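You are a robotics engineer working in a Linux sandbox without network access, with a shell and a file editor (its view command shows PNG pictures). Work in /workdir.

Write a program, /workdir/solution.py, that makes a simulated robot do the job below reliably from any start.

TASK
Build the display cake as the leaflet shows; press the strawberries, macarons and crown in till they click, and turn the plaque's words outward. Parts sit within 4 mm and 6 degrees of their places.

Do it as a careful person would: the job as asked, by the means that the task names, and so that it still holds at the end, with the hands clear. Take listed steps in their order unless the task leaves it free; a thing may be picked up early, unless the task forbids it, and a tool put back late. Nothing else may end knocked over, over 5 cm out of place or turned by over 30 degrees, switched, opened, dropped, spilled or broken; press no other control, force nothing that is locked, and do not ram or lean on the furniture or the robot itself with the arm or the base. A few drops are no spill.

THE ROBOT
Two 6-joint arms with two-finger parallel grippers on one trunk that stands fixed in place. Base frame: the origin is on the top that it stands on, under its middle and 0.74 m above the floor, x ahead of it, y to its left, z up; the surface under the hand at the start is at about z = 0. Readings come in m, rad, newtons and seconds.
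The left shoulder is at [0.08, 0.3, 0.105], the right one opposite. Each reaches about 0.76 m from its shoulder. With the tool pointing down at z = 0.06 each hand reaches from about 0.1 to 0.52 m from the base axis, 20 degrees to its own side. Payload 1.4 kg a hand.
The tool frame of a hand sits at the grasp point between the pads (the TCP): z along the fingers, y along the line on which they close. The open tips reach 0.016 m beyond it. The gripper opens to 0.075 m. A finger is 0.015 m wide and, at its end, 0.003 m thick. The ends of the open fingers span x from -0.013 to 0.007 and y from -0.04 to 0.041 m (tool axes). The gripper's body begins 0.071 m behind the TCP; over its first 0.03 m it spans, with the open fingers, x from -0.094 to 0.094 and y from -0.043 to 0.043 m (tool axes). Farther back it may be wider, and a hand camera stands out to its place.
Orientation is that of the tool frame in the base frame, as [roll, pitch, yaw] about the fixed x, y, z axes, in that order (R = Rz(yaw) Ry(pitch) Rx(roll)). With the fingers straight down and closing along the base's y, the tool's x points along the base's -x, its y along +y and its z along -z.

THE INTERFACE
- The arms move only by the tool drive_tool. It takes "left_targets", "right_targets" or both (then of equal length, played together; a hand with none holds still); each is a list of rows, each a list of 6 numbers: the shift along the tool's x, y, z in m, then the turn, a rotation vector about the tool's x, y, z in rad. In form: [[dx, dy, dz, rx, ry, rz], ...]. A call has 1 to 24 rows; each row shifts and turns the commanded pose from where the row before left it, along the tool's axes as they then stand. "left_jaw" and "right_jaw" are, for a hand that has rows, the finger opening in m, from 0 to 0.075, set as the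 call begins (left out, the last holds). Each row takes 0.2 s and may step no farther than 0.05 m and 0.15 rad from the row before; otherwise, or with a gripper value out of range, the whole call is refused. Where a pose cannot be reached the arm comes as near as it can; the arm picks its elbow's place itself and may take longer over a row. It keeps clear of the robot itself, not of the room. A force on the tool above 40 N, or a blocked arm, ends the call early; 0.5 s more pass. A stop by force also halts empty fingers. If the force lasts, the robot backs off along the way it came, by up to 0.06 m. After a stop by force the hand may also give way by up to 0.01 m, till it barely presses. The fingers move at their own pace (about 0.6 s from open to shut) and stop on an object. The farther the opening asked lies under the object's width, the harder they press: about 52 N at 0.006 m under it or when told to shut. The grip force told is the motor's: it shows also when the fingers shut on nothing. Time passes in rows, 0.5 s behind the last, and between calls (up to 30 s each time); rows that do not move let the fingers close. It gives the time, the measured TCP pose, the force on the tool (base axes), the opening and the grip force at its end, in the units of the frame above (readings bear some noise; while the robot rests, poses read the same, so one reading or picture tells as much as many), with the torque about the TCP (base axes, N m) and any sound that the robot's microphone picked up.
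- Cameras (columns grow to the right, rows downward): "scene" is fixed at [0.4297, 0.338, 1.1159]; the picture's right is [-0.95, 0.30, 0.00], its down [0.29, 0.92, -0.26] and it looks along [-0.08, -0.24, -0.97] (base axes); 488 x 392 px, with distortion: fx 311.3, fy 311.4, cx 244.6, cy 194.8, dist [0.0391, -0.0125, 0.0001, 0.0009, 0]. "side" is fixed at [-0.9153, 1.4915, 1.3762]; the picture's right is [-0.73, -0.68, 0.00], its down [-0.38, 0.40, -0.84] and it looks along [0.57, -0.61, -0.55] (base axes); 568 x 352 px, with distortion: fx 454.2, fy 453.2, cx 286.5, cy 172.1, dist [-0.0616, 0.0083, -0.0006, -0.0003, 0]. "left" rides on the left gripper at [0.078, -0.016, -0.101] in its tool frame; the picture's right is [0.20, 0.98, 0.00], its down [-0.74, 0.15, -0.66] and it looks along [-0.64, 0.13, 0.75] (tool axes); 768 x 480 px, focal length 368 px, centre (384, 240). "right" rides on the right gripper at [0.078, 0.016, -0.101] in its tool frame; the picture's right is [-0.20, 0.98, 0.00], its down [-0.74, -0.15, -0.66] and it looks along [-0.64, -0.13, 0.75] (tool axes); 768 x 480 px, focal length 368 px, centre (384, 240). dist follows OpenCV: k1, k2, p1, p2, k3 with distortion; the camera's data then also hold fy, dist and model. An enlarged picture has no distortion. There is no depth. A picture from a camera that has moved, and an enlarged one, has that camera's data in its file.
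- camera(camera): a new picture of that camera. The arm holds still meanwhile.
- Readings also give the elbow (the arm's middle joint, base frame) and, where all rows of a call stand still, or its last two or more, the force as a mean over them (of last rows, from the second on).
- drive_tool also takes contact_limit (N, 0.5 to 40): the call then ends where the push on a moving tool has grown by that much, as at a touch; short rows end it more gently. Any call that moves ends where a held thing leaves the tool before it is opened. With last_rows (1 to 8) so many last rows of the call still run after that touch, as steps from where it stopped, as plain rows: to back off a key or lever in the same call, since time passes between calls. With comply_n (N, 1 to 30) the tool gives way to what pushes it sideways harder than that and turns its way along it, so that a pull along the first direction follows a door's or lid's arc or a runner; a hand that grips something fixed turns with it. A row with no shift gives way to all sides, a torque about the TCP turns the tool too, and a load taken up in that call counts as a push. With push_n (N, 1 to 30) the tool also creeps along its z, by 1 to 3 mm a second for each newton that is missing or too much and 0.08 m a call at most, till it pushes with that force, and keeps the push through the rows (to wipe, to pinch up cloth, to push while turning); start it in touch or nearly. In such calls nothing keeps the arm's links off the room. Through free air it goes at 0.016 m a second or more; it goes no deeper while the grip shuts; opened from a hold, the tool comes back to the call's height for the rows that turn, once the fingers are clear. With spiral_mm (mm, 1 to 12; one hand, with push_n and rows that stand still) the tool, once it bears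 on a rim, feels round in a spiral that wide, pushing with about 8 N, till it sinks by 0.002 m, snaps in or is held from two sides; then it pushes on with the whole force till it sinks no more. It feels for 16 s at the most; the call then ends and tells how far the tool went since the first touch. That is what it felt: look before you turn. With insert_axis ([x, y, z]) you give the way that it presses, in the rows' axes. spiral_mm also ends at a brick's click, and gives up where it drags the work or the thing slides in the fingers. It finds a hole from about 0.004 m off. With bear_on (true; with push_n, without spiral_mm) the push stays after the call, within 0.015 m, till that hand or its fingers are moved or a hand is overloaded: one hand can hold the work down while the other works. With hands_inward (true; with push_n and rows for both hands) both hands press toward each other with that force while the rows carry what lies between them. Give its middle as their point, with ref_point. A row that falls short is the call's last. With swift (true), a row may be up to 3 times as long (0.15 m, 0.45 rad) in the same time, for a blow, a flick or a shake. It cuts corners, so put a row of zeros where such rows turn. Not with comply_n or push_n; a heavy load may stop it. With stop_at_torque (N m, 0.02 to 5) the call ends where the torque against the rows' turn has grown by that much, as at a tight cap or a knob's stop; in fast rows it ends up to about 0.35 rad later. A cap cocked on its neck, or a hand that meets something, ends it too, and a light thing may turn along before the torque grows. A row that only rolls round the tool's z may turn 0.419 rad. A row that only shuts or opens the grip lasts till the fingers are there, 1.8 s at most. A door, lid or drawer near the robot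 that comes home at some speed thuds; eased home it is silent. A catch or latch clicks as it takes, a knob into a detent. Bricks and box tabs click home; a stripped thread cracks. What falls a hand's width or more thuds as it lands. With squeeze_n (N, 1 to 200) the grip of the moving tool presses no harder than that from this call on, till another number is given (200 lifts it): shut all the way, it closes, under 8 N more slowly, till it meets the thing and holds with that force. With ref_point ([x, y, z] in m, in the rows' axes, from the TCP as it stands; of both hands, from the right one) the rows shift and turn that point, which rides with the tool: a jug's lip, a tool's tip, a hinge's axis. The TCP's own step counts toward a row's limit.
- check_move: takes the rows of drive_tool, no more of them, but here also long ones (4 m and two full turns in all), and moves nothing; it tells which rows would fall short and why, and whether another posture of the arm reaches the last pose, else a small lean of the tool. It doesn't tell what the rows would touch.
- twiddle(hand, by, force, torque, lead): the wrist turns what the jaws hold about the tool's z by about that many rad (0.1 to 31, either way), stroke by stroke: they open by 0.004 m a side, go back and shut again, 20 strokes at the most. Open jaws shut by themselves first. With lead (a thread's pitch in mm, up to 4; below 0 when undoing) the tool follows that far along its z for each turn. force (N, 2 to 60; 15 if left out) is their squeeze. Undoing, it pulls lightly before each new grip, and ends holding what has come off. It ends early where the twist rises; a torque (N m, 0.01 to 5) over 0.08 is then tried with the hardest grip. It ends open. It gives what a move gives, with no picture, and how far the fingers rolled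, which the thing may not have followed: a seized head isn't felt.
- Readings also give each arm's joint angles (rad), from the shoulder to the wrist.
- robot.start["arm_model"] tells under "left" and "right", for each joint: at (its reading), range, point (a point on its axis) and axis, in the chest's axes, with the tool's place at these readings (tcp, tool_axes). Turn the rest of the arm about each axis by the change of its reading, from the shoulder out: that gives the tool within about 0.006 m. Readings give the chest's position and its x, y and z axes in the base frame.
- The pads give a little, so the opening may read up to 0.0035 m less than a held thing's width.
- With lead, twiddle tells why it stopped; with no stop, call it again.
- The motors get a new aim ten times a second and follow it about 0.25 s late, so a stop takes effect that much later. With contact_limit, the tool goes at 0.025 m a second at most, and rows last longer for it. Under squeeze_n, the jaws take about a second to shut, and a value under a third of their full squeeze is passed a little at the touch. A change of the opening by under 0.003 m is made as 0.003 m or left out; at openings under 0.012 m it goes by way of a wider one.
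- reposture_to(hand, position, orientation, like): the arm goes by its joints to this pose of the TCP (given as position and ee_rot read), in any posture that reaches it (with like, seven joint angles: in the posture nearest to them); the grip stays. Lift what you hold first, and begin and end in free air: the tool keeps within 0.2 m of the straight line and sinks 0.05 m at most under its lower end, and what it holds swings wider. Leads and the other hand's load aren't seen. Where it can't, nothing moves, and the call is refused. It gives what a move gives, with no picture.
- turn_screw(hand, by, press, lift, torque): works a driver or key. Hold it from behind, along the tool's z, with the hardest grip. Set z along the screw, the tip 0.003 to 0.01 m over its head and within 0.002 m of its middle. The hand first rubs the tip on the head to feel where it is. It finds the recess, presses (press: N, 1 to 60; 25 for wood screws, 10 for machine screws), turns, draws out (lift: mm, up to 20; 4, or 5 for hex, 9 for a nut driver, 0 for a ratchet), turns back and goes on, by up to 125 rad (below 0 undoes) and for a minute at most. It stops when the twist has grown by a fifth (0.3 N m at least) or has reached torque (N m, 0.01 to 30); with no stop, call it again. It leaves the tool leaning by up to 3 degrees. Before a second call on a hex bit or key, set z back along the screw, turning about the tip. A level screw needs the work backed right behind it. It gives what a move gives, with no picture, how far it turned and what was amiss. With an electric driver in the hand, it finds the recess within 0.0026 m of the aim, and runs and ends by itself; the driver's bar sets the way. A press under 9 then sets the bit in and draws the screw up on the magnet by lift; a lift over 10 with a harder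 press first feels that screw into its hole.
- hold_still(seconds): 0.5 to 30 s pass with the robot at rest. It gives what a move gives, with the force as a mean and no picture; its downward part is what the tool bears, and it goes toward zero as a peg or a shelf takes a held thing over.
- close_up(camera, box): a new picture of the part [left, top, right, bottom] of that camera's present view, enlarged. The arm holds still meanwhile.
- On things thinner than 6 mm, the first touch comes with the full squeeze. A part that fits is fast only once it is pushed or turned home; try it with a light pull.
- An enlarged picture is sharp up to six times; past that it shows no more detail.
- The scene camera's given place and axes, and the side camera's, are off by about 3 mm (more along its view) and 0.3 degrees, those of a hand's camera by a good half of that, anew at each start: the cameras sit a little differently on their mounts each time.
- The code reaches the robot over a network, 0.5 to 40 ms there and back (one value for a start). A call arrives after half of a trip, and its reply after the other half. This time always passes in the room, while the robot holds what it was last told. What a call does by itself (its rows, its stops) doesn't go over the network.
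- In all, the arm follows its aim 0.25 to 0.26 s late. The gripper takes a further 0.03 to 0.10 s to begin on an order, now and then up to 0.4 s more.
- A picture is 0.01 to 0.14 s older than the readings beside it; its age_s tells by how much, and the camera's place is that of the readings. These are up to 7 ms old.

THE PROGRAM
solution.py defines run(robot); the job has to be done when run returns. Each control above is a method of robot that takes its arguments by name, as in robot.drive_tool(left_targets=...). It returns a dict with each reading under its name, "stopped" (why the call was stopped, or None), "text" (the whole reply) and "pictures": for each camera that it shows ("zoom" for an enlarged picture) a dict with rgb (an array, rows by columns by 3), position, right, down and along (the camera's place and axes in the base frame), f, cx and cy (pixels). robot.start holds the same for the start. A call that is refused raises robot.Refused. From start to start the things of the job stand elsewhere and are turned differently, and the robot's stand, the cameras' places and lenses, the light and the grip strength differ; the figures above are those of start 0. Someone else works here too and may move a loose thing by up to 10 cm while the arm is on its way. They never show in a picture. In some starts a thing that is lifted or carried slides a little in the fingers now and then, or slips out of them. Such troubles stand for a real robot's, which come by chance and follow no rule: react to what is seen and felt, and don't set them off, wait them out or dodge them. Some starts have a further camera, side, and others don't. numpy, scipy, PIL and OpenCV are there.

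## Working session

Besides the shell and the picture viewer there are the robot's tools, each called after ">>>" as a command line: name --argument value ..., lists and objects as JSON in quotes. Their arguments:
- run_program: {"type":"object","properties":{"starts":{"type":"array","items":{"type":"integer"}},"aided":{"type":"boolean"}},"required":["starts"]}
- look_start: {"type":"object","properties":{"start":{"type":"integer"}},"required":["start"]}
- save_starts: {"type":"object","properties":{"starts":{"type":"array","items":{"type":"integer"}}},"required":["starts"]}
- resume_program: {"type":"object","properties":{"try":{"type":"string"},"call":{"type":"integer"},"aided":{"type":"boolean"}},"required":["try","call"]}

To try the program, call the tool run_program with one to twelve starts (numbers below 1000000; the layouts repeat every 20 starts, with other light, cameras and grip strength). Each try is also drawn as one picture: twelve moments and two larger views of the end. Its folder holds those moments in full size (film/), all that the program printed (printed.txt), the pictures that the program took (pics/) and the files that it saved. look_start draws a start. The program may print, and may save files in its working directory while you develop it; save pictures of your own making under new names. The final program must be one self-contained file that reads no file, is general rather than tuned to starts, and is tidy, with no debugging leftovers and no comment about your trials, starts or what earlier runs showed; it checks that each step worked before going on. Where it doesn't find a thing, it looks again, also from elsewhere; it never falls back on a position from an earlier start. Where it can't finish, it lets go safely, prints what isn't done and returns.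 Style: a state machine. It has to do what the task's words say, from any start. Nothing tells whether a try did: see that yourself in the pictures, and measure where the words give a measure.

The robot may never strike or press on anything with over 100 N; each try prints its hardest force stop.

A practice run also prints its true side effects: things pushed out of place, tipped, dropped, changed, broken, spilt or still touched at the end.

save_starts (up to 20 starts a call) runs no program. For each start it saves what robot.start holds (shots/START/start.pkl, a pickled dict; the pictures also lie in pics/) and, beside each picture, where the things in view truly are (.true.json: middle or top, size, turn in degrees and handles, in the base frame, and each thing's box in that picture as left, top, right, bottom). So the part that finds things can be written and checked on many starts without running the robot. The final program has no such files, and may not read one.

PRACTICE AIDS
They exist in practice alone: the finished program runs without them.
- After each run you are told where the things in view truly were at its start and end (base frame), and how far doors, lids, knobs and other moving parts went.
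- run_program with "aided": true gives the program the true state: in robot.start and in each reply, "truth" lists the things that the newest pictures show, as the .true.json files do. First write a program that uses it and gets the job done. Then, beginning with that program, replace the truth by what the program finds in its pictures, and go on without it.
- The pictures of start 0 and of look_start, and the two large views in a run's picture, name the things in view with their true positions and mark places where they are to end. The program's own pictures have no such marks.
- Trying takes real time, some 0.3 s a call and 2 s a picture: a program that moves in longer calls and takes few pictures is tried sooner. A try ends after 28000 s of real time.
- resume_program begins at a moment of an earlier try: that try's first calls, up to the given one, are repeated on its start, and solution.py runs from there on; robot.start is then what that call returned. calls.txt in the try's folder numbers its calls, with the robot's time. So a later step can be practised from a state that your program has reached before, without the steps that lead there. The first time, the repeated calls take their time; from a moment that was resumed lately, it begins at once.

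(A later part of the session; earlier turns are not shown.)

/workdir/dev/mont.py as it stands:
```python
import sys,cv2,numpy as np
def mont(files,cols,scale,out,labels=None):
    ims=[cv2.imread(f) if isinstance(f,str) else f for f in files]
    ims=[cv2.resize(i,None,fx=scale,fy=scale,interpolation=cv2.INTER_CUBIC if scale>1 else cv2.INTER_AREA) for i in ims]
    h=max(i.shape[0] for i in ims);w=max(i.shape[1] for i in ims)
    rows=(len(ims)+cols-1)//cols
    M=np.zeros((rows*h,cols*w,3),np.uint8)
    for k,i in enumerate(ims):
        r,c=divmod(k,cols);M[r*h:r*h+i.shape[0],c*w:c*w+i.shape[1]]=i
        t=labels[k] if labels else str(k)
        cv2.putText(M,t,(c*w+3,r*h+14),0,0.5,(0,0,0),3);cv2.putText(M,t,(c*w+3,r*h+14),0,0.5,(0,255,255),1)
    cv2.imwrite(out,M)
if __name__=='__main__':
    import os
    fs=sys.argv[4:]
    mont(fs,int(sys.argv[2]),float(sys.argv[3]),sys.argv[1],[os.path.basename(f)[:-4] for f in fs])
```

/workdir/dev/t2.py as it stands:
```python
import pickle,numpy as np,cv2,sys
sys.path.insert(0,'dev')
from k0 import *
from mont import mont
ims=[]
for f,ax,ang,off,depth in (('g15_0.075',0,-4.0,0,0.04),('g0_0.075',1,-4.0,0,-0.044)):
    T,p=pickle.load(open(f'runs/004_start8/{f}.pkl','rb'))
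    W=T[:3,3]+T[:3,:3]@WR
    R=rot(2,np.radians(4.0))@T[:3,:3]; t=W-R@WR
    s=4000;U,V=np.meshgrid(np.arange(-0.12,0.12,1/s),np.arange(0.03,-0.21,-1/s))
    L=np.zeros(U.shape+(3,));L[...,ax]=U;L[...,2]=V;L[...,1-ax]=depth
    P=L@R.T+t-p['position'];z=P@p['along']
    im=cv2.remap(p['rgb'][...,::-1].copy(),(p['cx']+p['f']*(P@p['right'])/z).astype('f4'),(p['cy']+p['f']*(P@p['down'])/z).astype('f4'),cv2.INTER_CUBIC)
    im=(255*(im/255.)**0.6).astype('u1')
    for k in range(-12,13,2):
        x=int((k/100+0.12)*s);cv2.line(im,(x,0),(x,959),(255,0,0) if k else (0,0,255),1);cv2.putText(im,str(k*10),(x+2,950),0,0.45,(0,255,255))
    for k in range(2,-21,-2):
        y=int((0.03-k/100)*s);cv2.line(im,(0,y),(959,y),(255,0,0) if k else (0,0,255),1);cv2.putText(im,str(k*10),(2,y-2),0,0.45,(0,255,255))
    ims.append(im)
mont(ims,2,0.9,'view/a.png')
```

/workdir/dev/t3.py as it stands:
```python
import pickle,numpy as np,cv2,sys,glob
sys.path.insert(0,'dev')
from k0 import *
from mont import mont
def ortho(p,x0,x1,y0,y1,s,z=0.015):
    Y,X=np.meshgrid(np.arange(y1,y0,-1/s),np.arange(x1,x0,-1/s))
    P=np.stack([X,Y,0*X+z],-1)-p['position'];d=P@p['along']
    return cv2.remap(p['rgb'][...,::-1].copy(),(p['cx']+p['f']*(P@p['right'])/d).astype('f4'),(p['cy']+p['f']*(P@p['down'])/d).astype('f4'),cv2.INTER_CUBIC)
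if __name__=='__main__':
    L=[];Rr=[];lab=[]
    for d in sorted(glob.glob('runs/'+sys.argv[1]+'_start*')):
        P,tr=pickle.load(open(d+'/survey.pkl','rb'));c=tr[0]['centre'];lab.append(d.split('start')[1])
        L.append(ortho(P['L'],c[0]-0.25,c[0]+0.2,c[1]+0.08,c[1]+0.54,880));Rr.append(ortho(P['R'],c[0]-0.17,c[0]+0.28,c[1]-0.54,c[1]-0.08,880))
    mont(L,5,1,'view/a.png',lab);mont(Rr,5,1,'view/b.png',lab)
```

View /workdir/view/a.png

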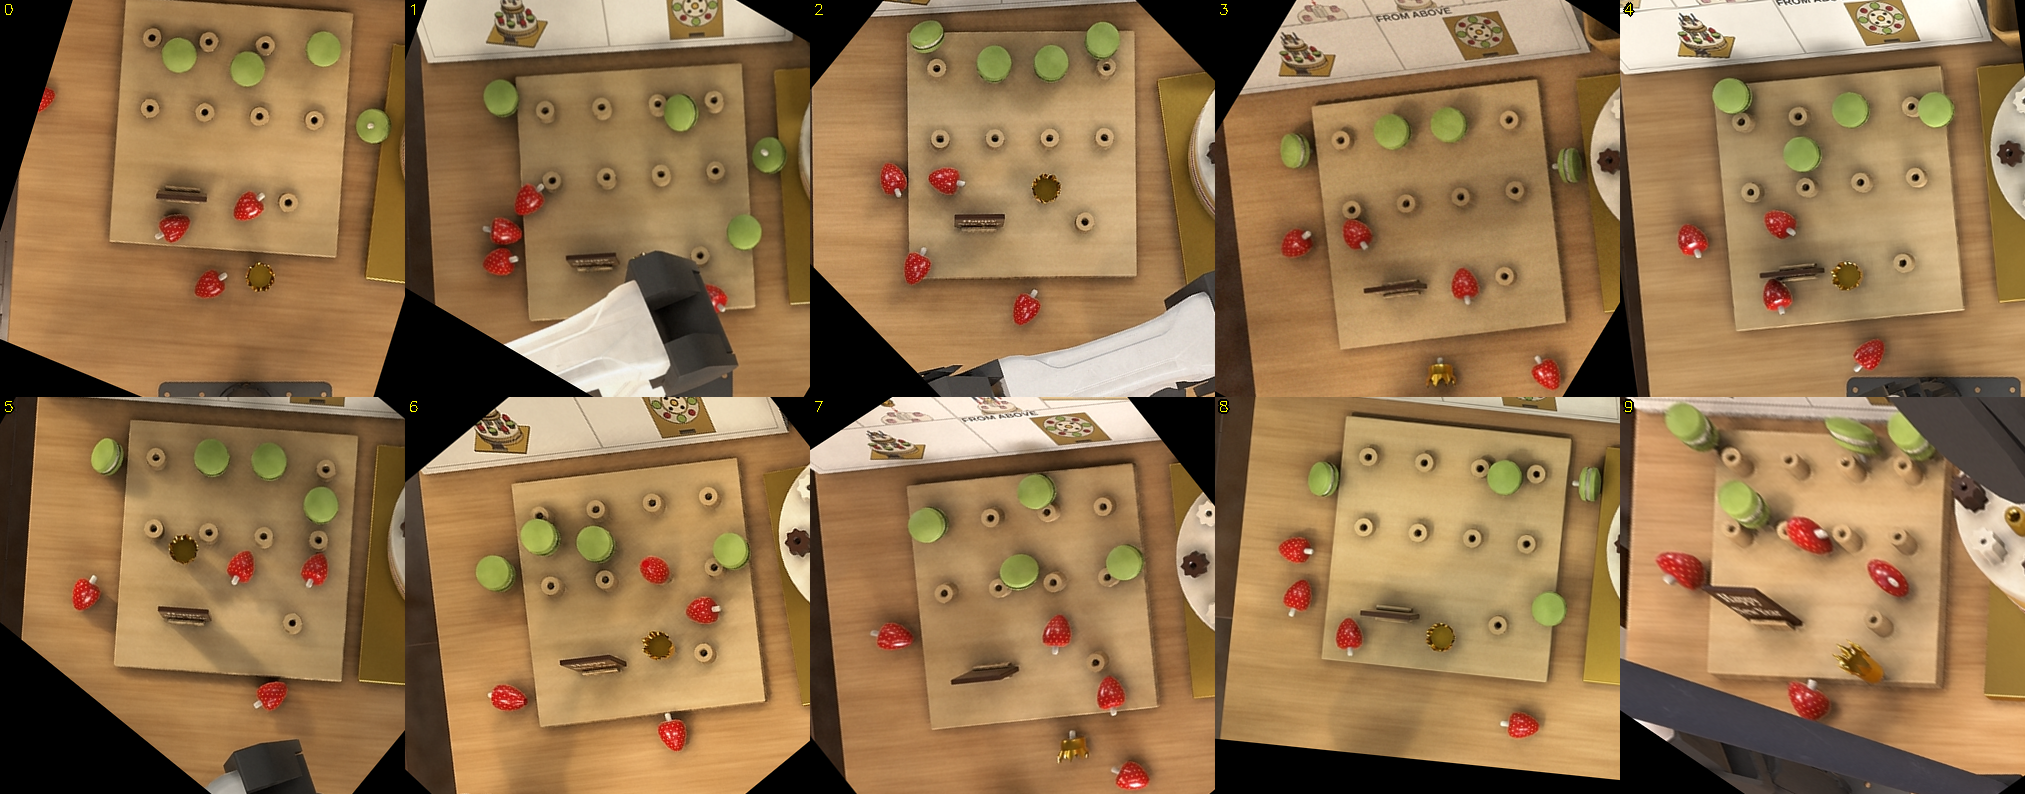

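View /workdir/view/b.png

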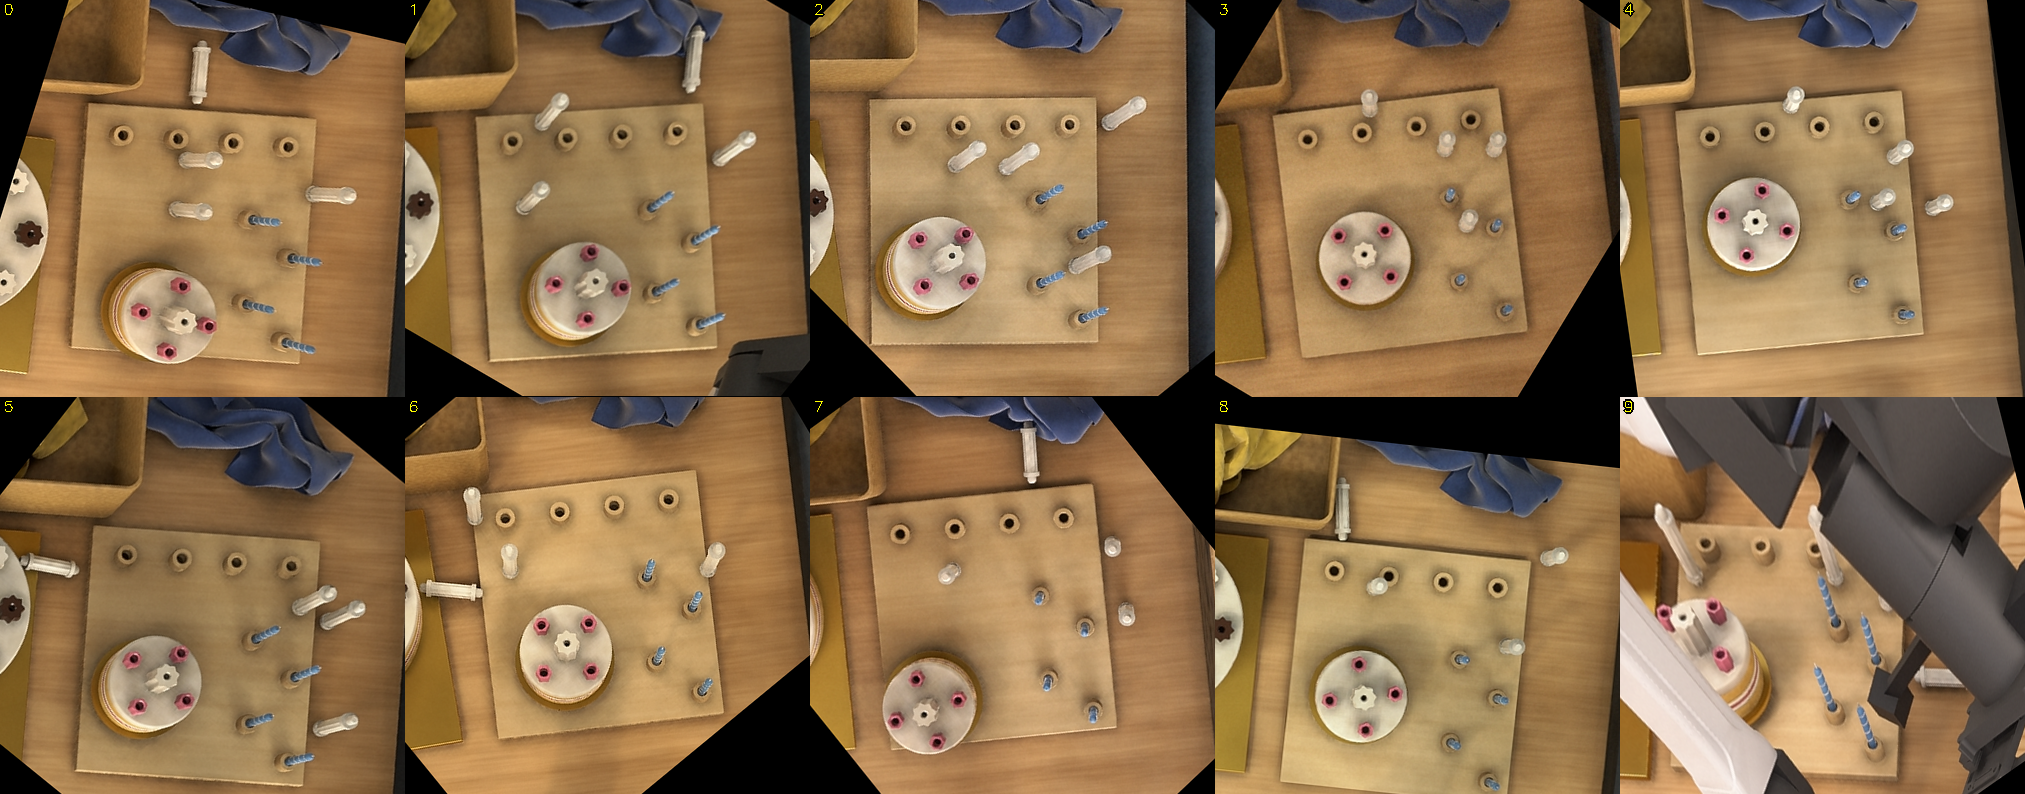

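```bash
cd /workdir; sed -i 's/np.radians(4.0))@T\[:3,:3\]; t=W-R@WR/np.radians(-0.8))@T[:3,:3]; t=W-R@WR+R@np.array([-0.002 if ax==0 else 0,-0.001 if ax else 0,-0.0185])/; s/np.arange(0.03,-0.21,-1\/s)/np.arange(0.03,-0.15,-1\/s)/; s/950/710/' dev/t2.py; python3 dev/t2.py
```

```text
(no output)
```

View /workdir/view/a.png

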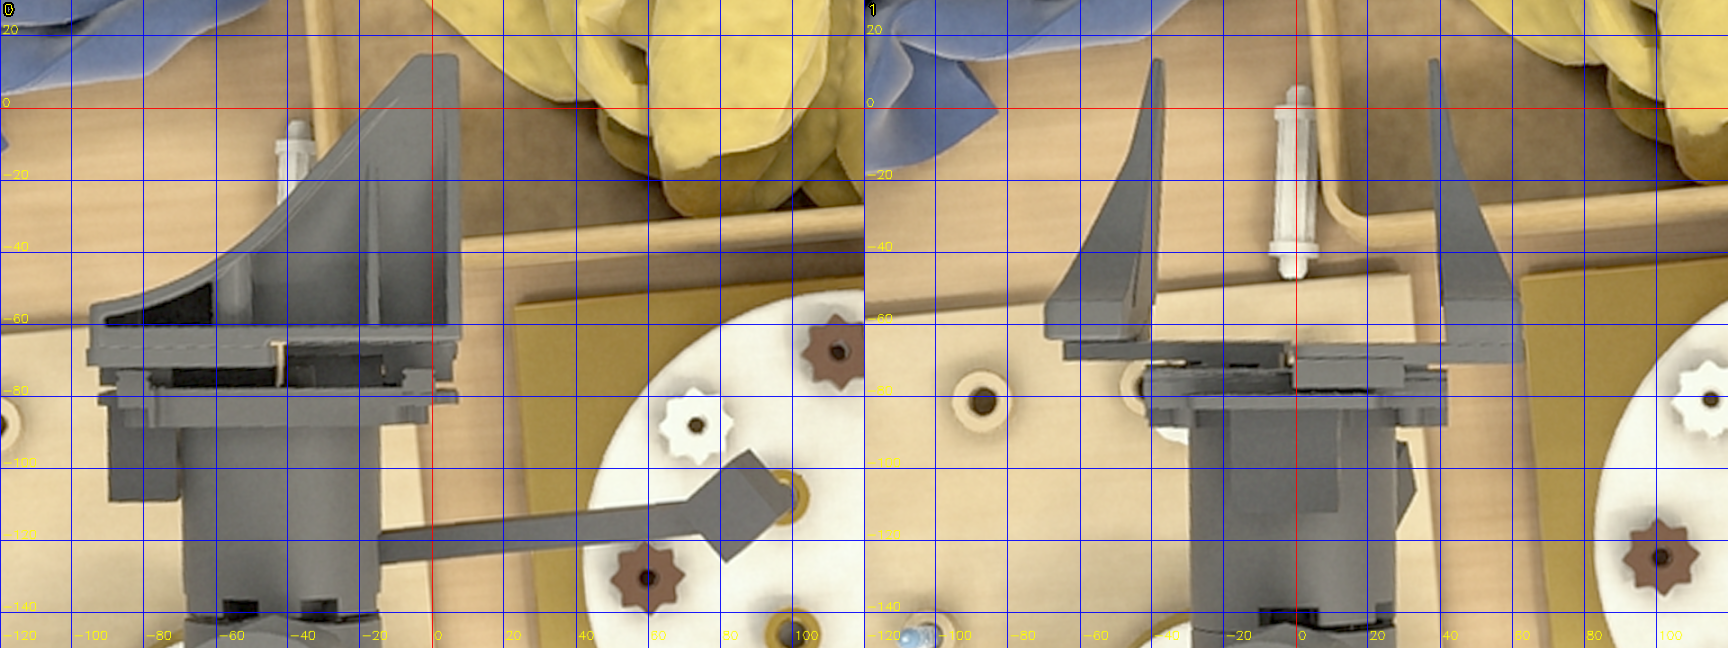

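>>> run_program --starts '[10,11,12,13,14,15,16,17,18,19]' --aided true

```text
start 10: the program ran to its end; ended at 5 s after 7 calls; force stops 0; side effects: none; picture: runs/006_start10/film.png
truly, at the start (base frame, m): display cake middle [0.336, 0.051, 0.039], turned -91.0 degrees; cake pillar middle [0.356, -0.118, 0.018], turned -5.0 degrees; cake pillar middle [0.402, -0.323, 0.046], turned 144.0 degrees; cake pillar middle [0.373, -0.256, 0.046], turned -46.0 degrees; cake pillar middle [0.427, -0.393, 0.036], turned 90.0 degrees; upper tier middle [0.27, -0.173, 0.051], turned 85.0 degrees; model candle middle [0.352, -0.297, 0.039], turned -91.0 degrees; model candle middle [0.312, -0.343, 0.039], turned -91.0 degrees; model candle middle [0.257, -0.296, 0.039], turned -91.0 degrees; model candle middle [0.217, -0.342, 0.039], turned -91.0 degrees; greeting plaque middle [0.26, 0.392, 0.03], turned -91.0 degrees; model strawberry middle [0.321, 0.424, 0.023], turned -66.0 degrees; model macaron middle [0.416, 0.488, 0.015], turned 35.0 degrees; model strawberry middle [0.345, 0.337, 0.024], turned 60.0 degrees; model macaron middle [0.276, 0.217, 0.025], turned 112.0 degrees; model strawberry middle [0.352, 0.506, 0.013], turned -51.0 degrees
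truly, at the end (base frame, m): display cake middle [0.336, 0.051, 0.039], turned -91.0 degrees; cake pillar middle [0.356, -0.118, 0.018], turned -5.0 degrees; cake pillar middle [0.402, -0.323, 0.046], turned 144.0 degrees; cake pillar middle [0.373, -0.256, 0.046], turned -46.0 degrees; cake pillar middle [0.427, -0.393, 0.036], turned 90.0 degrees; upper tier middle [0.27, -0.173, 0.051], turned 85.0 degrees; model candle middle [0.352, -0.297, 0.039], turned -91.0 degrees; model candle middle [0.312, -0.343, 0.039], turned -91.0 degrees; model candle middle [0.257, -0.296, 0.039], turned -91.0 degrees; model candle middle [0.217, -0.342, 0.039], turned -91.0 degrees; greeting plaque middle [0.26, 0.392, 0.03], turned -91.0 degrees; model strawberry middle [0.321, 0.424, 0.023], turned -66.0 degrees; model macaron middle [0.416, 0.488, 0.015], turned 35.0 degrees; model strawberry middle [0.345, 0.337, 0.024], turned 60.0 degrees; model macaron middle [0.276, 0.217, 0.025], turned 112.0 degrees; model strawberry middle [0.352, 0.506, 0.013], turned -51.0 degrees

start 11: the program ran to its end; ended at 5 s after 7 calls; force stops 0; side effects: none; picture: runs/006_start11/film.png
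truly, at the start (base frame, m): display cake middle [0.339, 0.004, 0.039], turned -84.0 degrees; cake pillar middle [0.467, -0.419, 0.036], turned -167.0 degrees; cake pillar middle [0.432, -0.172, 0.046], turned 57.0 degrees; cake pillar middle [0.324, -0.374, 0.046], turned -128.0 degrees; cake pillar middle [0.449, -0.22, 0.046], turned 120.0 degrees; upper tier middle [0.328, -0.238, 0.051], turned -84.0 degrees; model candle middle [0.399, -0.334, 0.039], turned -84.0 degrees; model candle middle [0.364, -0.385, 0.039], turned -84.0 degrees; model candle middle [0.304, -0.345, 0.039], turned -84.0 degrees; model candle middle [0.27, -0.396, 0.039], turned -84.0 degrees; greeting plaque middle [0.225, 0.339, 0.03], turned -84.0 degrees; model strawberry middle [0.267, 0.447, 0.013], turned 46.0 degrees; model macaron middle [0.456, 0.154, 0.018], turned 91.0 degrees; model strawberry middle [0.198, 0.405, 0.023], turned 152.0 degrees; model macaron middle [0.353, 0.26, 0.025], turned -130.0 degrees; model strawberry middle [0.137, 0.27, 0.014], turned 124.0 degrees
truly, at the end (base frame, m): display cake middle [0.339, 0.004, 0.039], turned -84.0 degrees; cake pillar middle [0.467, -0.419, 0.036], turned -167.0 degrees; cake pillar middle [0.432, -0.172, 0.046], turned 57.0 degrees; cake pillar middle [0.324, -0.374, 0.046], turned -128.0 degrees; cake pillar middle [0.449, -0.22, 0.046], turned 120.0 degrees; upper tier middle [0.328, -0.238, 0.051], turned -84.0 degrees; model candle middle [0.399, -0.334, 0.039], turned -84.0 degrees; model candle middle [0.364, -0.385, 0.039], turned -84.0 degrees; model candle middle [0.304, -0.345, 0.039], turned -84.0 degrees; model candle middle [0.27, -0.396, 0.039], turned -84.0 degrees; greeting plaque middle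 [0.225, 0.339, 0.03], turned -84.0 degrees; model strawberry middle [0.267, 0.447, 0.013], turned 46.0 degrees; model macaron middle [0.456, 0.154, 0.018], turned 91.0 degrees; model strawberry middle [0.198, 0.405, 0.023], turned 152.0 degrees; model macaron middle [0.353, 0.26, 0.025], turned -130.0 degrees; model strawberry middle [0.137, 0.27, 0.014], turned 124.0 degrees

start 12: the program ran to its end; ended at 5 s after 7 calls; force stops 0; side effects: none; picture: runs/006_start12/film.png
truly, at the start (base frame, m): display cake middle [0.378, -0.038, 0.039], turned -95.0 degrees; cake pillar middle [0.555, -0.3, 0.009], turned -95.0 degrees; cake pillar middle [0.272, -0.44, 0.046], turned 87.0 degrees; cake pillar middle [0.443, -0.529, 0.009], turned -54.0 degrees; cake pillar middle [0.396, -0.314, 0.046], turned 82.0 degrees; upper tier middle [0.295, -0.264, 0.051], turned 129.0 degrees; model candle middle [0.37, -0.387, 0.039], turned -95.0 degrees; model candle middle [0.326, -0.43, 0.039], turned -95.0 degrees; model candle middle [0.275, -0.379, 0.039], turned -95.0 degrees; model candle middle [0.231, -0.423, 0.039], turned -95.0 degrees; greeting plaque middle [0.326, 0.307, 0.03], turned -95.0 degrees; model strawberry middle [0.328, 0.224, 0.024], turned 30.0 degrees; model macaron middle [0.465, 0.335, 0.025], turned -47.0 degrees; model strawberry middle [0.361, 0.294, 0.023], turned 144.0 degrees; model macaron middle [0.527, 0.242, 0.025], turned -119.0 degrees; model strawberry middle [0.382, 0.427, 0.013], turned 61.0 degrees
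truly, at the end (base frame, m): display cake middle [0.378, -0.038, 0.039], turned -95.0 degrees; cake pillar middle [0.555, -0.3, 0.009], turned -95.0 degrees; cake pillar middle [0.272, -0.44, 0.046], turned 87.0 degrees; cake pillar middle [0.443, -0.529, 0.009], turned -54.0 degrees; cake pillar middle [0.396, -0.314, 0.046], turned 82.0 degrees; upper tier middle [0.295, -0.264, 0.051], turned 129.0 degrees; model candle middle [0.37, -0.387, 0.039], turned -95.0 degrees; model candle middle [0.326, -0.43, 0.039], turned -95.0 degrees; model candle middle [0.275, -0.379, 0.039], turned -95.0 degrees; model candle middle [0.231, -0.423, 0.039], turned -95.0 degrees; greeting plaque middle [0.326, 0.307, 0.03], turned -95.0 degrees; model strawberry middle [0.328, 0.224, 0.024], turned 30.0 degrees; model macaron middle [0.465, 0.335, 0.025], turned -47.0 degrees; model strawberry middle [0.361, 0.294, 0.023], turned 144.0 degrees; model macaron middle [0.527, 0.242, 0.025], turned -119.0 degrees; model strawberry middle [0.382, 0.427, 0.013], turned 61.0 degrees

start 13: the program ran to its end; ended at 6 s after 7 calls; force stops 0; side effects: none; picture: runs/006_start13/film.png
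truly, at the start (base frame, m): display cake middle [0.319, -0.112, 0.039], turned -81.0 degrees; cake pillar middle [0.473, -0.496, 0.046], turned -165.0 degrees; cake pillar middle [0.427, -0.306, 0.046], turned -29.0 degrees; cake pillar middle [0.523, -0.343, 0.046], turned 147.0 degrees; cake pillar middle [0.467, -0.421, 0.046], turned 83.0 degrees; upper tier middle [0.35, -0.355, 0.051], turned -84.0 degrees; model candle middle [0.384, -0.502, 0.039], turned -84.0 degrees; model candle middle [0.325, -0.461, 0.039], turned -84.0 degrees; model candle middle [0.289, -0.512, 0.039], turned -84.0 degrees; greeting plaque middle [0.253, 0.223, 0.03], turned -84.0 degrees; model strawberry middle [0.23, 0.338, 0.014], turned 150.0 degrees; model macaron middle [0.446, 0.298, 0.025], turned 31.0 degrees; model strawberry middle [0.28, 0.171, 0.023], turned 96.0 degrees; model macaron middle [0.36, 0.298, 0.025], turned 13.0 degrees; model strawberry middle [0.338, 0.191, 0.024], turned 157.0 degrees; model macaron middle [0.281, 0.05, 0.025], turned 17.0 degrees
truly, at the end (base frame, m): display cake middle [0.319, -0.112, 0.039], turned -81.0 degrees; cake pillar middle [0.473, -0.496, 0.046], turned -165.0 degrees; cake pillar middle [0.427, -0.306, 0.046], turned -29.0 degrees; cake pillar middle [0.523, -0.343, 0.046], turned 147.0 degrees; cake pillar middle [0.467, -0.421, 0.046], turned 83.0 degrees; upper tier middle [0.35, -0.355, 0.051], turned -84.0 degrees; model candle middle [0.325, -0.461, 0.039], turned -84.0 degrees; greeting plaque middle [0.253, 0.223, 0.03], turned -84.0 degrees; model strawberry middle [0.23, 0.338, 0.014], turned 150.0 degrees; model macaron middle [0.446, 0.298, 0.025], turned 31.0 degrees; model strawberry middle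 [0.28, 0.171, 0.023], turned 96.0 degrees; model macaron middle [0.36, 0.298, 0.025], turned 13.0 degrees; model strawberry middle [0.338, 0.191, 0.024], turned 157.0 degrees; model macaron middle [0.281, 0.05, 0.025], turned 17.0 degrees; model strawberry middle [0.362, 0.09, 0.034], turned -84.0 degrees; model macaron middle [0.465, 0.161, 0.023], turned 102.0 degrees

start 14: the program ran to its end; ended at 6 s after 7 calls; force stops 0; side effects: none; picture: runs/006_start14/film.png
truly, at the start (base frame, m): display cake middle [0.293, -0.06, 0.039], turned -86.0 degrees; cake pillar middle [0.446, -0.358, 0.046], turned 179.0 degrees; cake pillar middle [0.436, -0.282, 0.046], turned 31.0 degrees; cake pillar middle [0.436, -0.466, 0.046], turned 102.0 degrees; cake pillar middle [0.397, -0.523, 0.009], turned 7.0 degrees; upper tier middle [0.301, -0.29, 0.051], turned 121.0 degrees; model candle middle [0.397, -0.404, 0.039], turned -84.0 degrees; model candle middle [0.362, -0.454, 0.039], turned -84.0 degrees; model candle middle [0.302, -0.413, 0.039], turned -84.0 degrees; model candle middle [0.267, -0.464, 0.039], turned -84.0 degrees; greeting plaque middle [0.229, 0.271, 0.03], turned -84.0 degrees; model strawberry middle [0.245, 0.425, 0.014], turned -40.0 degrees; model macaron middle [0.425, 0.362, 0.025], turned 55.0 degrees; model strawberry middle [0.221, 0.122, 0.023], turned -25.0 degrees; model macaron middle [0.444, 0.269, 0.023], turned -135.0 degrees; model strawberry middle [0.129, 0.194, 0.015], turned 60.0 degrees
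truly, at the end (base frame, m): display cake middle [0.293, -0.06, 0.039], turned -86.0 degrees; cake pillar middle [0.446, -0.358, 0.046], turned 179.0 degrees; cake pillar middle [0.436, -0.282, 0.046], turned 31.0 degrees; cake pillar middle [0.436, -0.466, 0.046], turned 102.0 degrees; cake pillar middle [0.397, -0.523, 0.009], turned 7.0 degrees; upper tier middle [0.301, -0.29, 0.051], turned 121.0 degrees; model candle middle [0.397, -0.404, 0.039], turned -84.0 degrees; greeting plaque middle [0.229, 0.271, 0.03], turned -84.0 degrees; model strawberry middle [0.245, 0.425, 0.014], turned -40.0 degrees; model macaron middle [0.425, 0.362, 0.025], turned 55.0 degrees; model strawberry middle [0.221, 0.122, 0.023], turned -25.0 degrees; model macaron middle [0.444, 0.269, 0.023], turned -135.0 degrees; model strawberry middle [0.129, 0.194, 0.015], turned 60.0 degrees; model macaron middle [0.291, 0.119, 0.025], turned 95.0 degrees; model strawberry middle [0.292, 0.237, 0.024], turned -121.0 degrees; model macaron middle [0.438, 0.071, 0.015], turned -155.0 degrees

start 15: the program ran to its end; ended at 5 s after 7 calls; force stops 0; side effects: none; picture: runs/006_start15/film.png
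truly, at the start (base frame, m): display cake middle [0.32, 0.004, 0.039], turned -96.0 degrees; cake pillar middle [0.388, -0.342, 0.046], turned -157.0 degrees; cake pillar middle [0.275, -0.42, 0.036], turned 168.0 degrees; cake pillar middle [0.396, -0.278, 0.046], turned -121.0 degrees; cake pillar middle [0.478, -0.204, 0.036], turned 85.0 degrees; upper tier middle [0.223, -0.222, 0.051], turned 75.0 degrees; model candle middle [0.34, -0.336, 0.039], turned -93.0 degrees; model candle middle [0.298, -0.381, 0.039], turned -93.0 degrees; model candle middle [0.246, -0.331, 0.039], turned -93.0 degrees; model candle middle [0.203, -0.376, 0.039], turned -93.0 degrees; greeting plaque middle [0.274, 0.356, 0.03], turned -93.0 degrees; model strawberry middle [0.287, 0.476, 0.013], turned 124.0 degrees; model macaron middle [0.428, 0.451, 0.013], turned 20.0 degrees; model strawberry middle [0.24, 0.218, 0.024], turned 178.0 degrees; model macaron middle [0.383, 0.358, 0.023], turned -137.0 degrees; model strawberry middle [0.316, 0.244, 0.023], turned -13.0 degrees
truly, at the end (base frame, m): display cake middle [0.32, 0.004, 0.039], turned -96.0 degrees; cake pillar middle [0.388, -0.342, 0.046], turned -157.0 degrees; cake pillar middle [0.275, -0.42, 0.036], turned 168.0 degrees; cake pillar middle [0.396, -0.278, 0.046], turned -121.0 degrees; cake pillar middle [0.478, -0.204, 0.036], turned 85.0 degrees; upper tier middle [0.223, -0.222, 0.051], turned 75.0 degrees; model candle middle [0.34, -0.336, 0.039], turned -93.0 degrees; model candle middle [0.298, -0.381, 0.039], turned -93.0 degrees; model candle middle [0.246, -0.331, 0.039], turned -93.0 degrees; model candle middle [0.203, -0.376, 0.039], turned -93.0 degrees; greeting plaque middle [0.274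, 0.356, 0.03], turned -93.0 degrees; model strawberry middle [0.287, 0.476, 0.013], turned 124.0 degrees; model macaron middle [0.428, 0.451, 0.013], turned 20.0 degrees; model strawberry middle [0.24, 0.218, 0.024], turned 178.0 degrees; model macaron middle [0.383, 0.358, 0.023], turned -137.0 degrees; model strawberry middle [0.316, 0.244, 0.023], turned -13.0 degrees

start 16: the program ran to its end; ended at 6 s after 7 calls; force stops 0; side effects: none; picture: runs/006_start16/film.png
truly, at the start (base frame, m): display cake middle [0.327, 0.028, 0.039], turned -84.0 degrees; cake pillar middle [0.513, -0.311, 0.046], turned -167.0 degrees; cake pillar middle [0.335, -0.318, 0.046], turned -147.0 degrees; cake pillar middle [0.456, -0.293, 0.046], turned -32.0 degrees; cake pillar middle [0.433, -0.367, 0.046], turned -65.0 degrees; upper tier middle [0.323, -0.193, 0.051], turned -116.0 degrees; model candle middle [0.397, -0.327, 0.039], turned -87.0 degrees; model candle middle [0.36, -0.376, 0.039], turned -87.0 degrees; model candle middle [0.302, -0.332, 0.039], turned -87.0 degrees; model candle middle [0.265, -0.382, 0.039], turned -87.0 degrees; greeting plaque middle [0.255, 0.354, 0.03], turned -87.0 degrees; model strawberry middle [0.165, 0.246, 0.013], turned -95.0 degrees; model macaron middle [0.418, 0.463, 0.013], turned 71.0 degrees; model strawberry middle [0.286, 0.491, 0.013], turned 70.0 degrees; model macaron middle [0.345, 0.195, 0.025], turned 110.0 degrees; model strawberry middle [0.295, 0.316, 0.024], turned 21.0 degrees
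truly, at the end (base frame, m): display cake middle [0.327, 0.028, 0.039], turned -84.0 degrees; cake pillar middle [0.513, -0.311, 0.046], turned -167.0 degrees; cake pillar middle [0.335, -0.318, 0.046], turned -147.0 degrees; cake pillar middle [0.456, -0.293, 0.046], turned -32.0 degrees; cake pillar middle [0.433, -0.367, 0.046], turned -65.0 degrees; upper tier middle [0.323, -0.193, 0.051], turned -116.0 degrees; model candle middle [0.397, -0.327, 0.039], turned -87.0 degrees; model candle middle [0.36, -0.376, 0.039], turned -87.0 degrees; model candle middle [0.302, -0.332, 0.039], turned -87.0 degrees; model candle middle [0.265, -0.382, 0.039], turned -87.0 degrees; greeting plaque middle [0.255, 0.354, 0.03], turned -87.0 degrees; model strawberry middle [0.165, 0.246, 0.013], turned -95.0 degrees; model macaron middle [0.418, 0.463, 0.013], turned 71.0 degrees; model strawberry middle [0.286, 0.491, 0.013], turned 70.0 degrees; model macaron middle [0.345, 0.195, 0.025], turned 110.0 degrees; model strawberry middle [0.295, 0.316, 0.024], turned 21.0 degrees

start 17: the program ran to its end; ended at 6 s after 7 calls; force stops 0; side effects: none; picture: runs/006_start17/film.png
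truly, at the start (base frame, m): display cake middle [0.298, -0.087, 0.039], turned -92.0 degrees; cake pillar middle [0.369, -0.362, 0.046], turned 61.0 degrees; cake pillar middle [0.294, -0.52, 0.036], turned -140.0 degrees; cake pillar middle [0.358, -0.556, 0.009], turned 2.0 degrees; cake pillar middle [0.371, -0.27, 0.046], turned -164.0 degrees; upper tier middle [0.208, -0.311, 0.051], turned 124.0 degrees; model candle middle [0.324, -0.437, 0.039], turned -95.0 degrees; model candle middle [0.281, -0.48, 0.039], turned -95.0 degrees; model candle middle [0.229, -0.429, 0.039], turned -95.0 degrees; greeting plaque middle [0.279, 0.257, 0.03], turned -95.0 degrees; model strawberry middle [0.317, 0.387, 0.013], turned 112.0 degrees; model macaron middle [0.415, 0.346, 0.015], turned 171.0 degrees; model strawberry middle [0.318, 0.19, 0.024], turned -154.0 degrees; model macaron middle [0.411, 0.222, 0.023], turned 49.0 degrees; model strawberry middle [0.251, 0.327, 0.024], turned 175.0 degrees; model macaron middle [0.447, 0.162, 0.027], turned -95.0 degrees
truly, at the end (base frame, m): display cake middle [0.298, -0.087, 0.039], turned -92.0 degrees; cake pillar middle [0.369, -0.362, 0.046], turned 61.0 degrees; cake pillar middle [0.294, -0.52, 0.036], turned -140.0 degrees; cake pillar middle [0.358, -0.556, 0.009], turned 2.0 degrees; cake pillar middle [0.371, -0.27, 0.046], turned -164.0 degrees; upper tier middle [0.208, -0.311, 0.051], turned 124.0 degrees; model candle middle [0.324, -0.437, 0.039], turned -95.0 degrees; model candle middle [0.281, -0.48, 0.039], turned -95.0 degrees; model candle middle [0.229, -0.429, 0.039], turned -95.0 degrees; greeting plaque middle [0.279, 0.257, 0.03], turned -95.0 degrees; model strawberry middle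 [0.317, 0.387, 0.013], turned 112.0 degrees; model macaron middle [0.415, 0.346, 0.015], turned 171.0 degrees; model strawberry middle [0.318, 0.19, 0.024], turned -154.0 degrees; model macaron middle [0.411, 0.222, 0.023], turned 49.0 degrees; model strawberry middle [0.251, 0.327, 0.024], turned 175.0 degrees; model macaron middle [0.447, 0.162, 0.027], turned -95.0 degrees

start 18: the program ran to its end; ended at 5 s after 7 calls; force stops 0; side effects: none; picture: runs/006_start18/film.png
truly, at the start (base frame, m): display cake middle [0.365, -0.012, 0.039], turned -84.0 degrees; cake pillar middle [0.593, -0.319, 0.01], turned -70.0 degrees; cake pillar middle [0.492, -0.304, 0.046], turned 14.0 degrees; cake pillar middle [0.5, -0.477, 0.009], turned -164.0 degrees; cake pillar middle [0.461, -0.348, 0.046], turned 16.0 degrees; upper tier middle [0.351, -0.26, 0.051], turned -84.0 degrees; model candle middle [0.421, -0.356, 0.039], turned -84.0 degrees; model candle middle [0.386, -0.407, 0.039], turned -84.0 degrees; model candle middle [0.327, -0.366, 0.039], turned -84.0 degrees; model candle middle [0.292, -0.417, 0.039], turned -84.0 degrees; greeting plaque middle [0.25, 0.318, 0.03], turned -84.0 degrees; model strawberry middle [0.286, 0.272, 0.024], turned 107.0 degrees; model macaron middle [0.359, 0.396, 0.025], turned -165.0 degrees; model strawberry middle [0.174, 0.214, 0.013], turned -7.0 degrees; model macaron middle [0.426, 0.318, 0.027], turned -84.0 degrees; model strawberry middle [0.353, 0.247, 0.034], turned -84.0 degrees
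truly, at the end (base frame, m): display cake middle [0.365, -0.012, 0.039], turned -84.0 degrees; cake pillar middle [0.593, -0.319, 0.01], turned -70.0 degrees; cake pillar middle [0.492, -0.304, 0.046], turned 14.0 degrees; cake pillar middle [0.5, -0.477, 0.009], turned -164.0 degrees; cake pillar middle [0.461, -0.348, 0.046], turned 16.0 degrees; upper tier middle [0.351, -0.26, 0.051], turned -84.0 degrees; model candle middle [0.421, -0.356, 0.039], turned -84.0 degrees; model candle middle [0.386, -0.407, 0.039], turned -84.0 degrees; model candle middle [0.327, -0.366, 0.039], turned -84.0 degrees; model candle middle [0.292, -0.417, 0.039], turned -84.0 degrees; greeting plaque middle [0.25, 0.318, 0.03], turned -84.0 degrees; model strawberry middle [0.286, 0.272, 0.024], turned 107.0 degrees; model macaron middle [0.359, 0.396, 0.025], turned -165.0 degrees; model strawberry middle [0.174, 0.214, 0.013], turned -7.0 degrees; model macaron middle [0.426, 0.318, 0.027], turned -84.0 degrees; model strawberry middle [0.353, 0.247, 0.034], turned -84.0 degrees

start 19: the program ran to its end; ended at 6 s after 7 calls; force stops 0; side effects: none; picture: runs/006_start19/film.png
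truly, at the start (base frame, m): display cake middle [0.25, -0.039, 0.039], turned -90.0 degrees; cake pillar middle [0.407, -0.349, 0.019], turned -152.0 degrees; cake pillar middle [0.37, -0.5, 0.036], turned -176.0 degrees; cake pillar middle [0.395, -0.224, 0.046], turned 112.0 degrees; cake pillar middle [0.252, -0.176, 0.013], turned -39.0 degrees; upper tier middle [0.308, -0.304, 0.051], turned -92.0 degrees; model candle middle [0.364, -0.41, 0.039], turned -92.0 degrees; model candle middle [0.322, -0.455, 0.039], turned -92.0 degrees; model candle middle [0.269, -0.406, 0.039], turned -92.0 degrees; model candle middle [0.227, -0.452, 0.039], turned -92.0 degrees; greeting plaque middle [0.289, 0.282, 0.03], turned -92.0 degrees; model strawberry middle [0.173, 0.261, 0.013], turned 156.0 degrees; model macaron middle [0.465, 0.321, 0.027], turned -92.0 degrees; model strawberry middle [0.349, 0.25, 0.023], turned 39.0 degrees; model macaron middle [0.494, 0.251, 0.025], turned -22.0 degrees; model strawberry middle [0.303, 0.402, 0.015], turned 80.0 degrees
truly, at the end (base frame, m): display cake middle [0.25, -0.039, 0.039], turned -90.0 degrees; cake pillar middle [0.407, -0.349, 0.019], turned -152.0 degrees; cake pillar middle [0.37, -0.5, 0.036], turned -176.0 degrees; cake pillar middle [0.395, -0.224, 0.046], turned 112.0 degrees; cake pillar middle [0.252, -0.176, 0.013], turned -39.0 degrees; upper tier middle [0.308, -0.304, 0.051], turned -92.0 degrees; model candle middle [0.364, -0.41, 0.039], turned -92.0 degrees; model candle middle [0.322, -0.455, 0.039], turned -92.0 degrees; model candle middle [0.269, -0.406, 0.039], turned -92.0 degrees; model candle middle [0.227, -0.452, 0.039], turned -92.0 degrees; greeting plaque middle [0.289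, 0.282, 0.03], turned -92.0 degrees; model strawberry middle [0.173, 0.261, 0.013], turned 156.0 degrees; model macaron middle [0.465, 0.321, 0.027], turned -92.0 degrees; model strawberry middle [0.349, 0.25, 0.023], turned 39.0 degrees; model macaron middle [0.494, 0.251, 0.025], turned -22.0 degrees; model strawberry middle [0.303, 0.402, 0.015], turned 80.0 degrees
```

```bash
cd /workdir
python3 dev/t3.py 006; python3 -c "
import cv2,numpy as np
cv2.imwrite('view/a.png',np.vstack([cv2.imread('view/a.png'),cv2.imread('view/b.png')]))"
```

```text
(no output)
```

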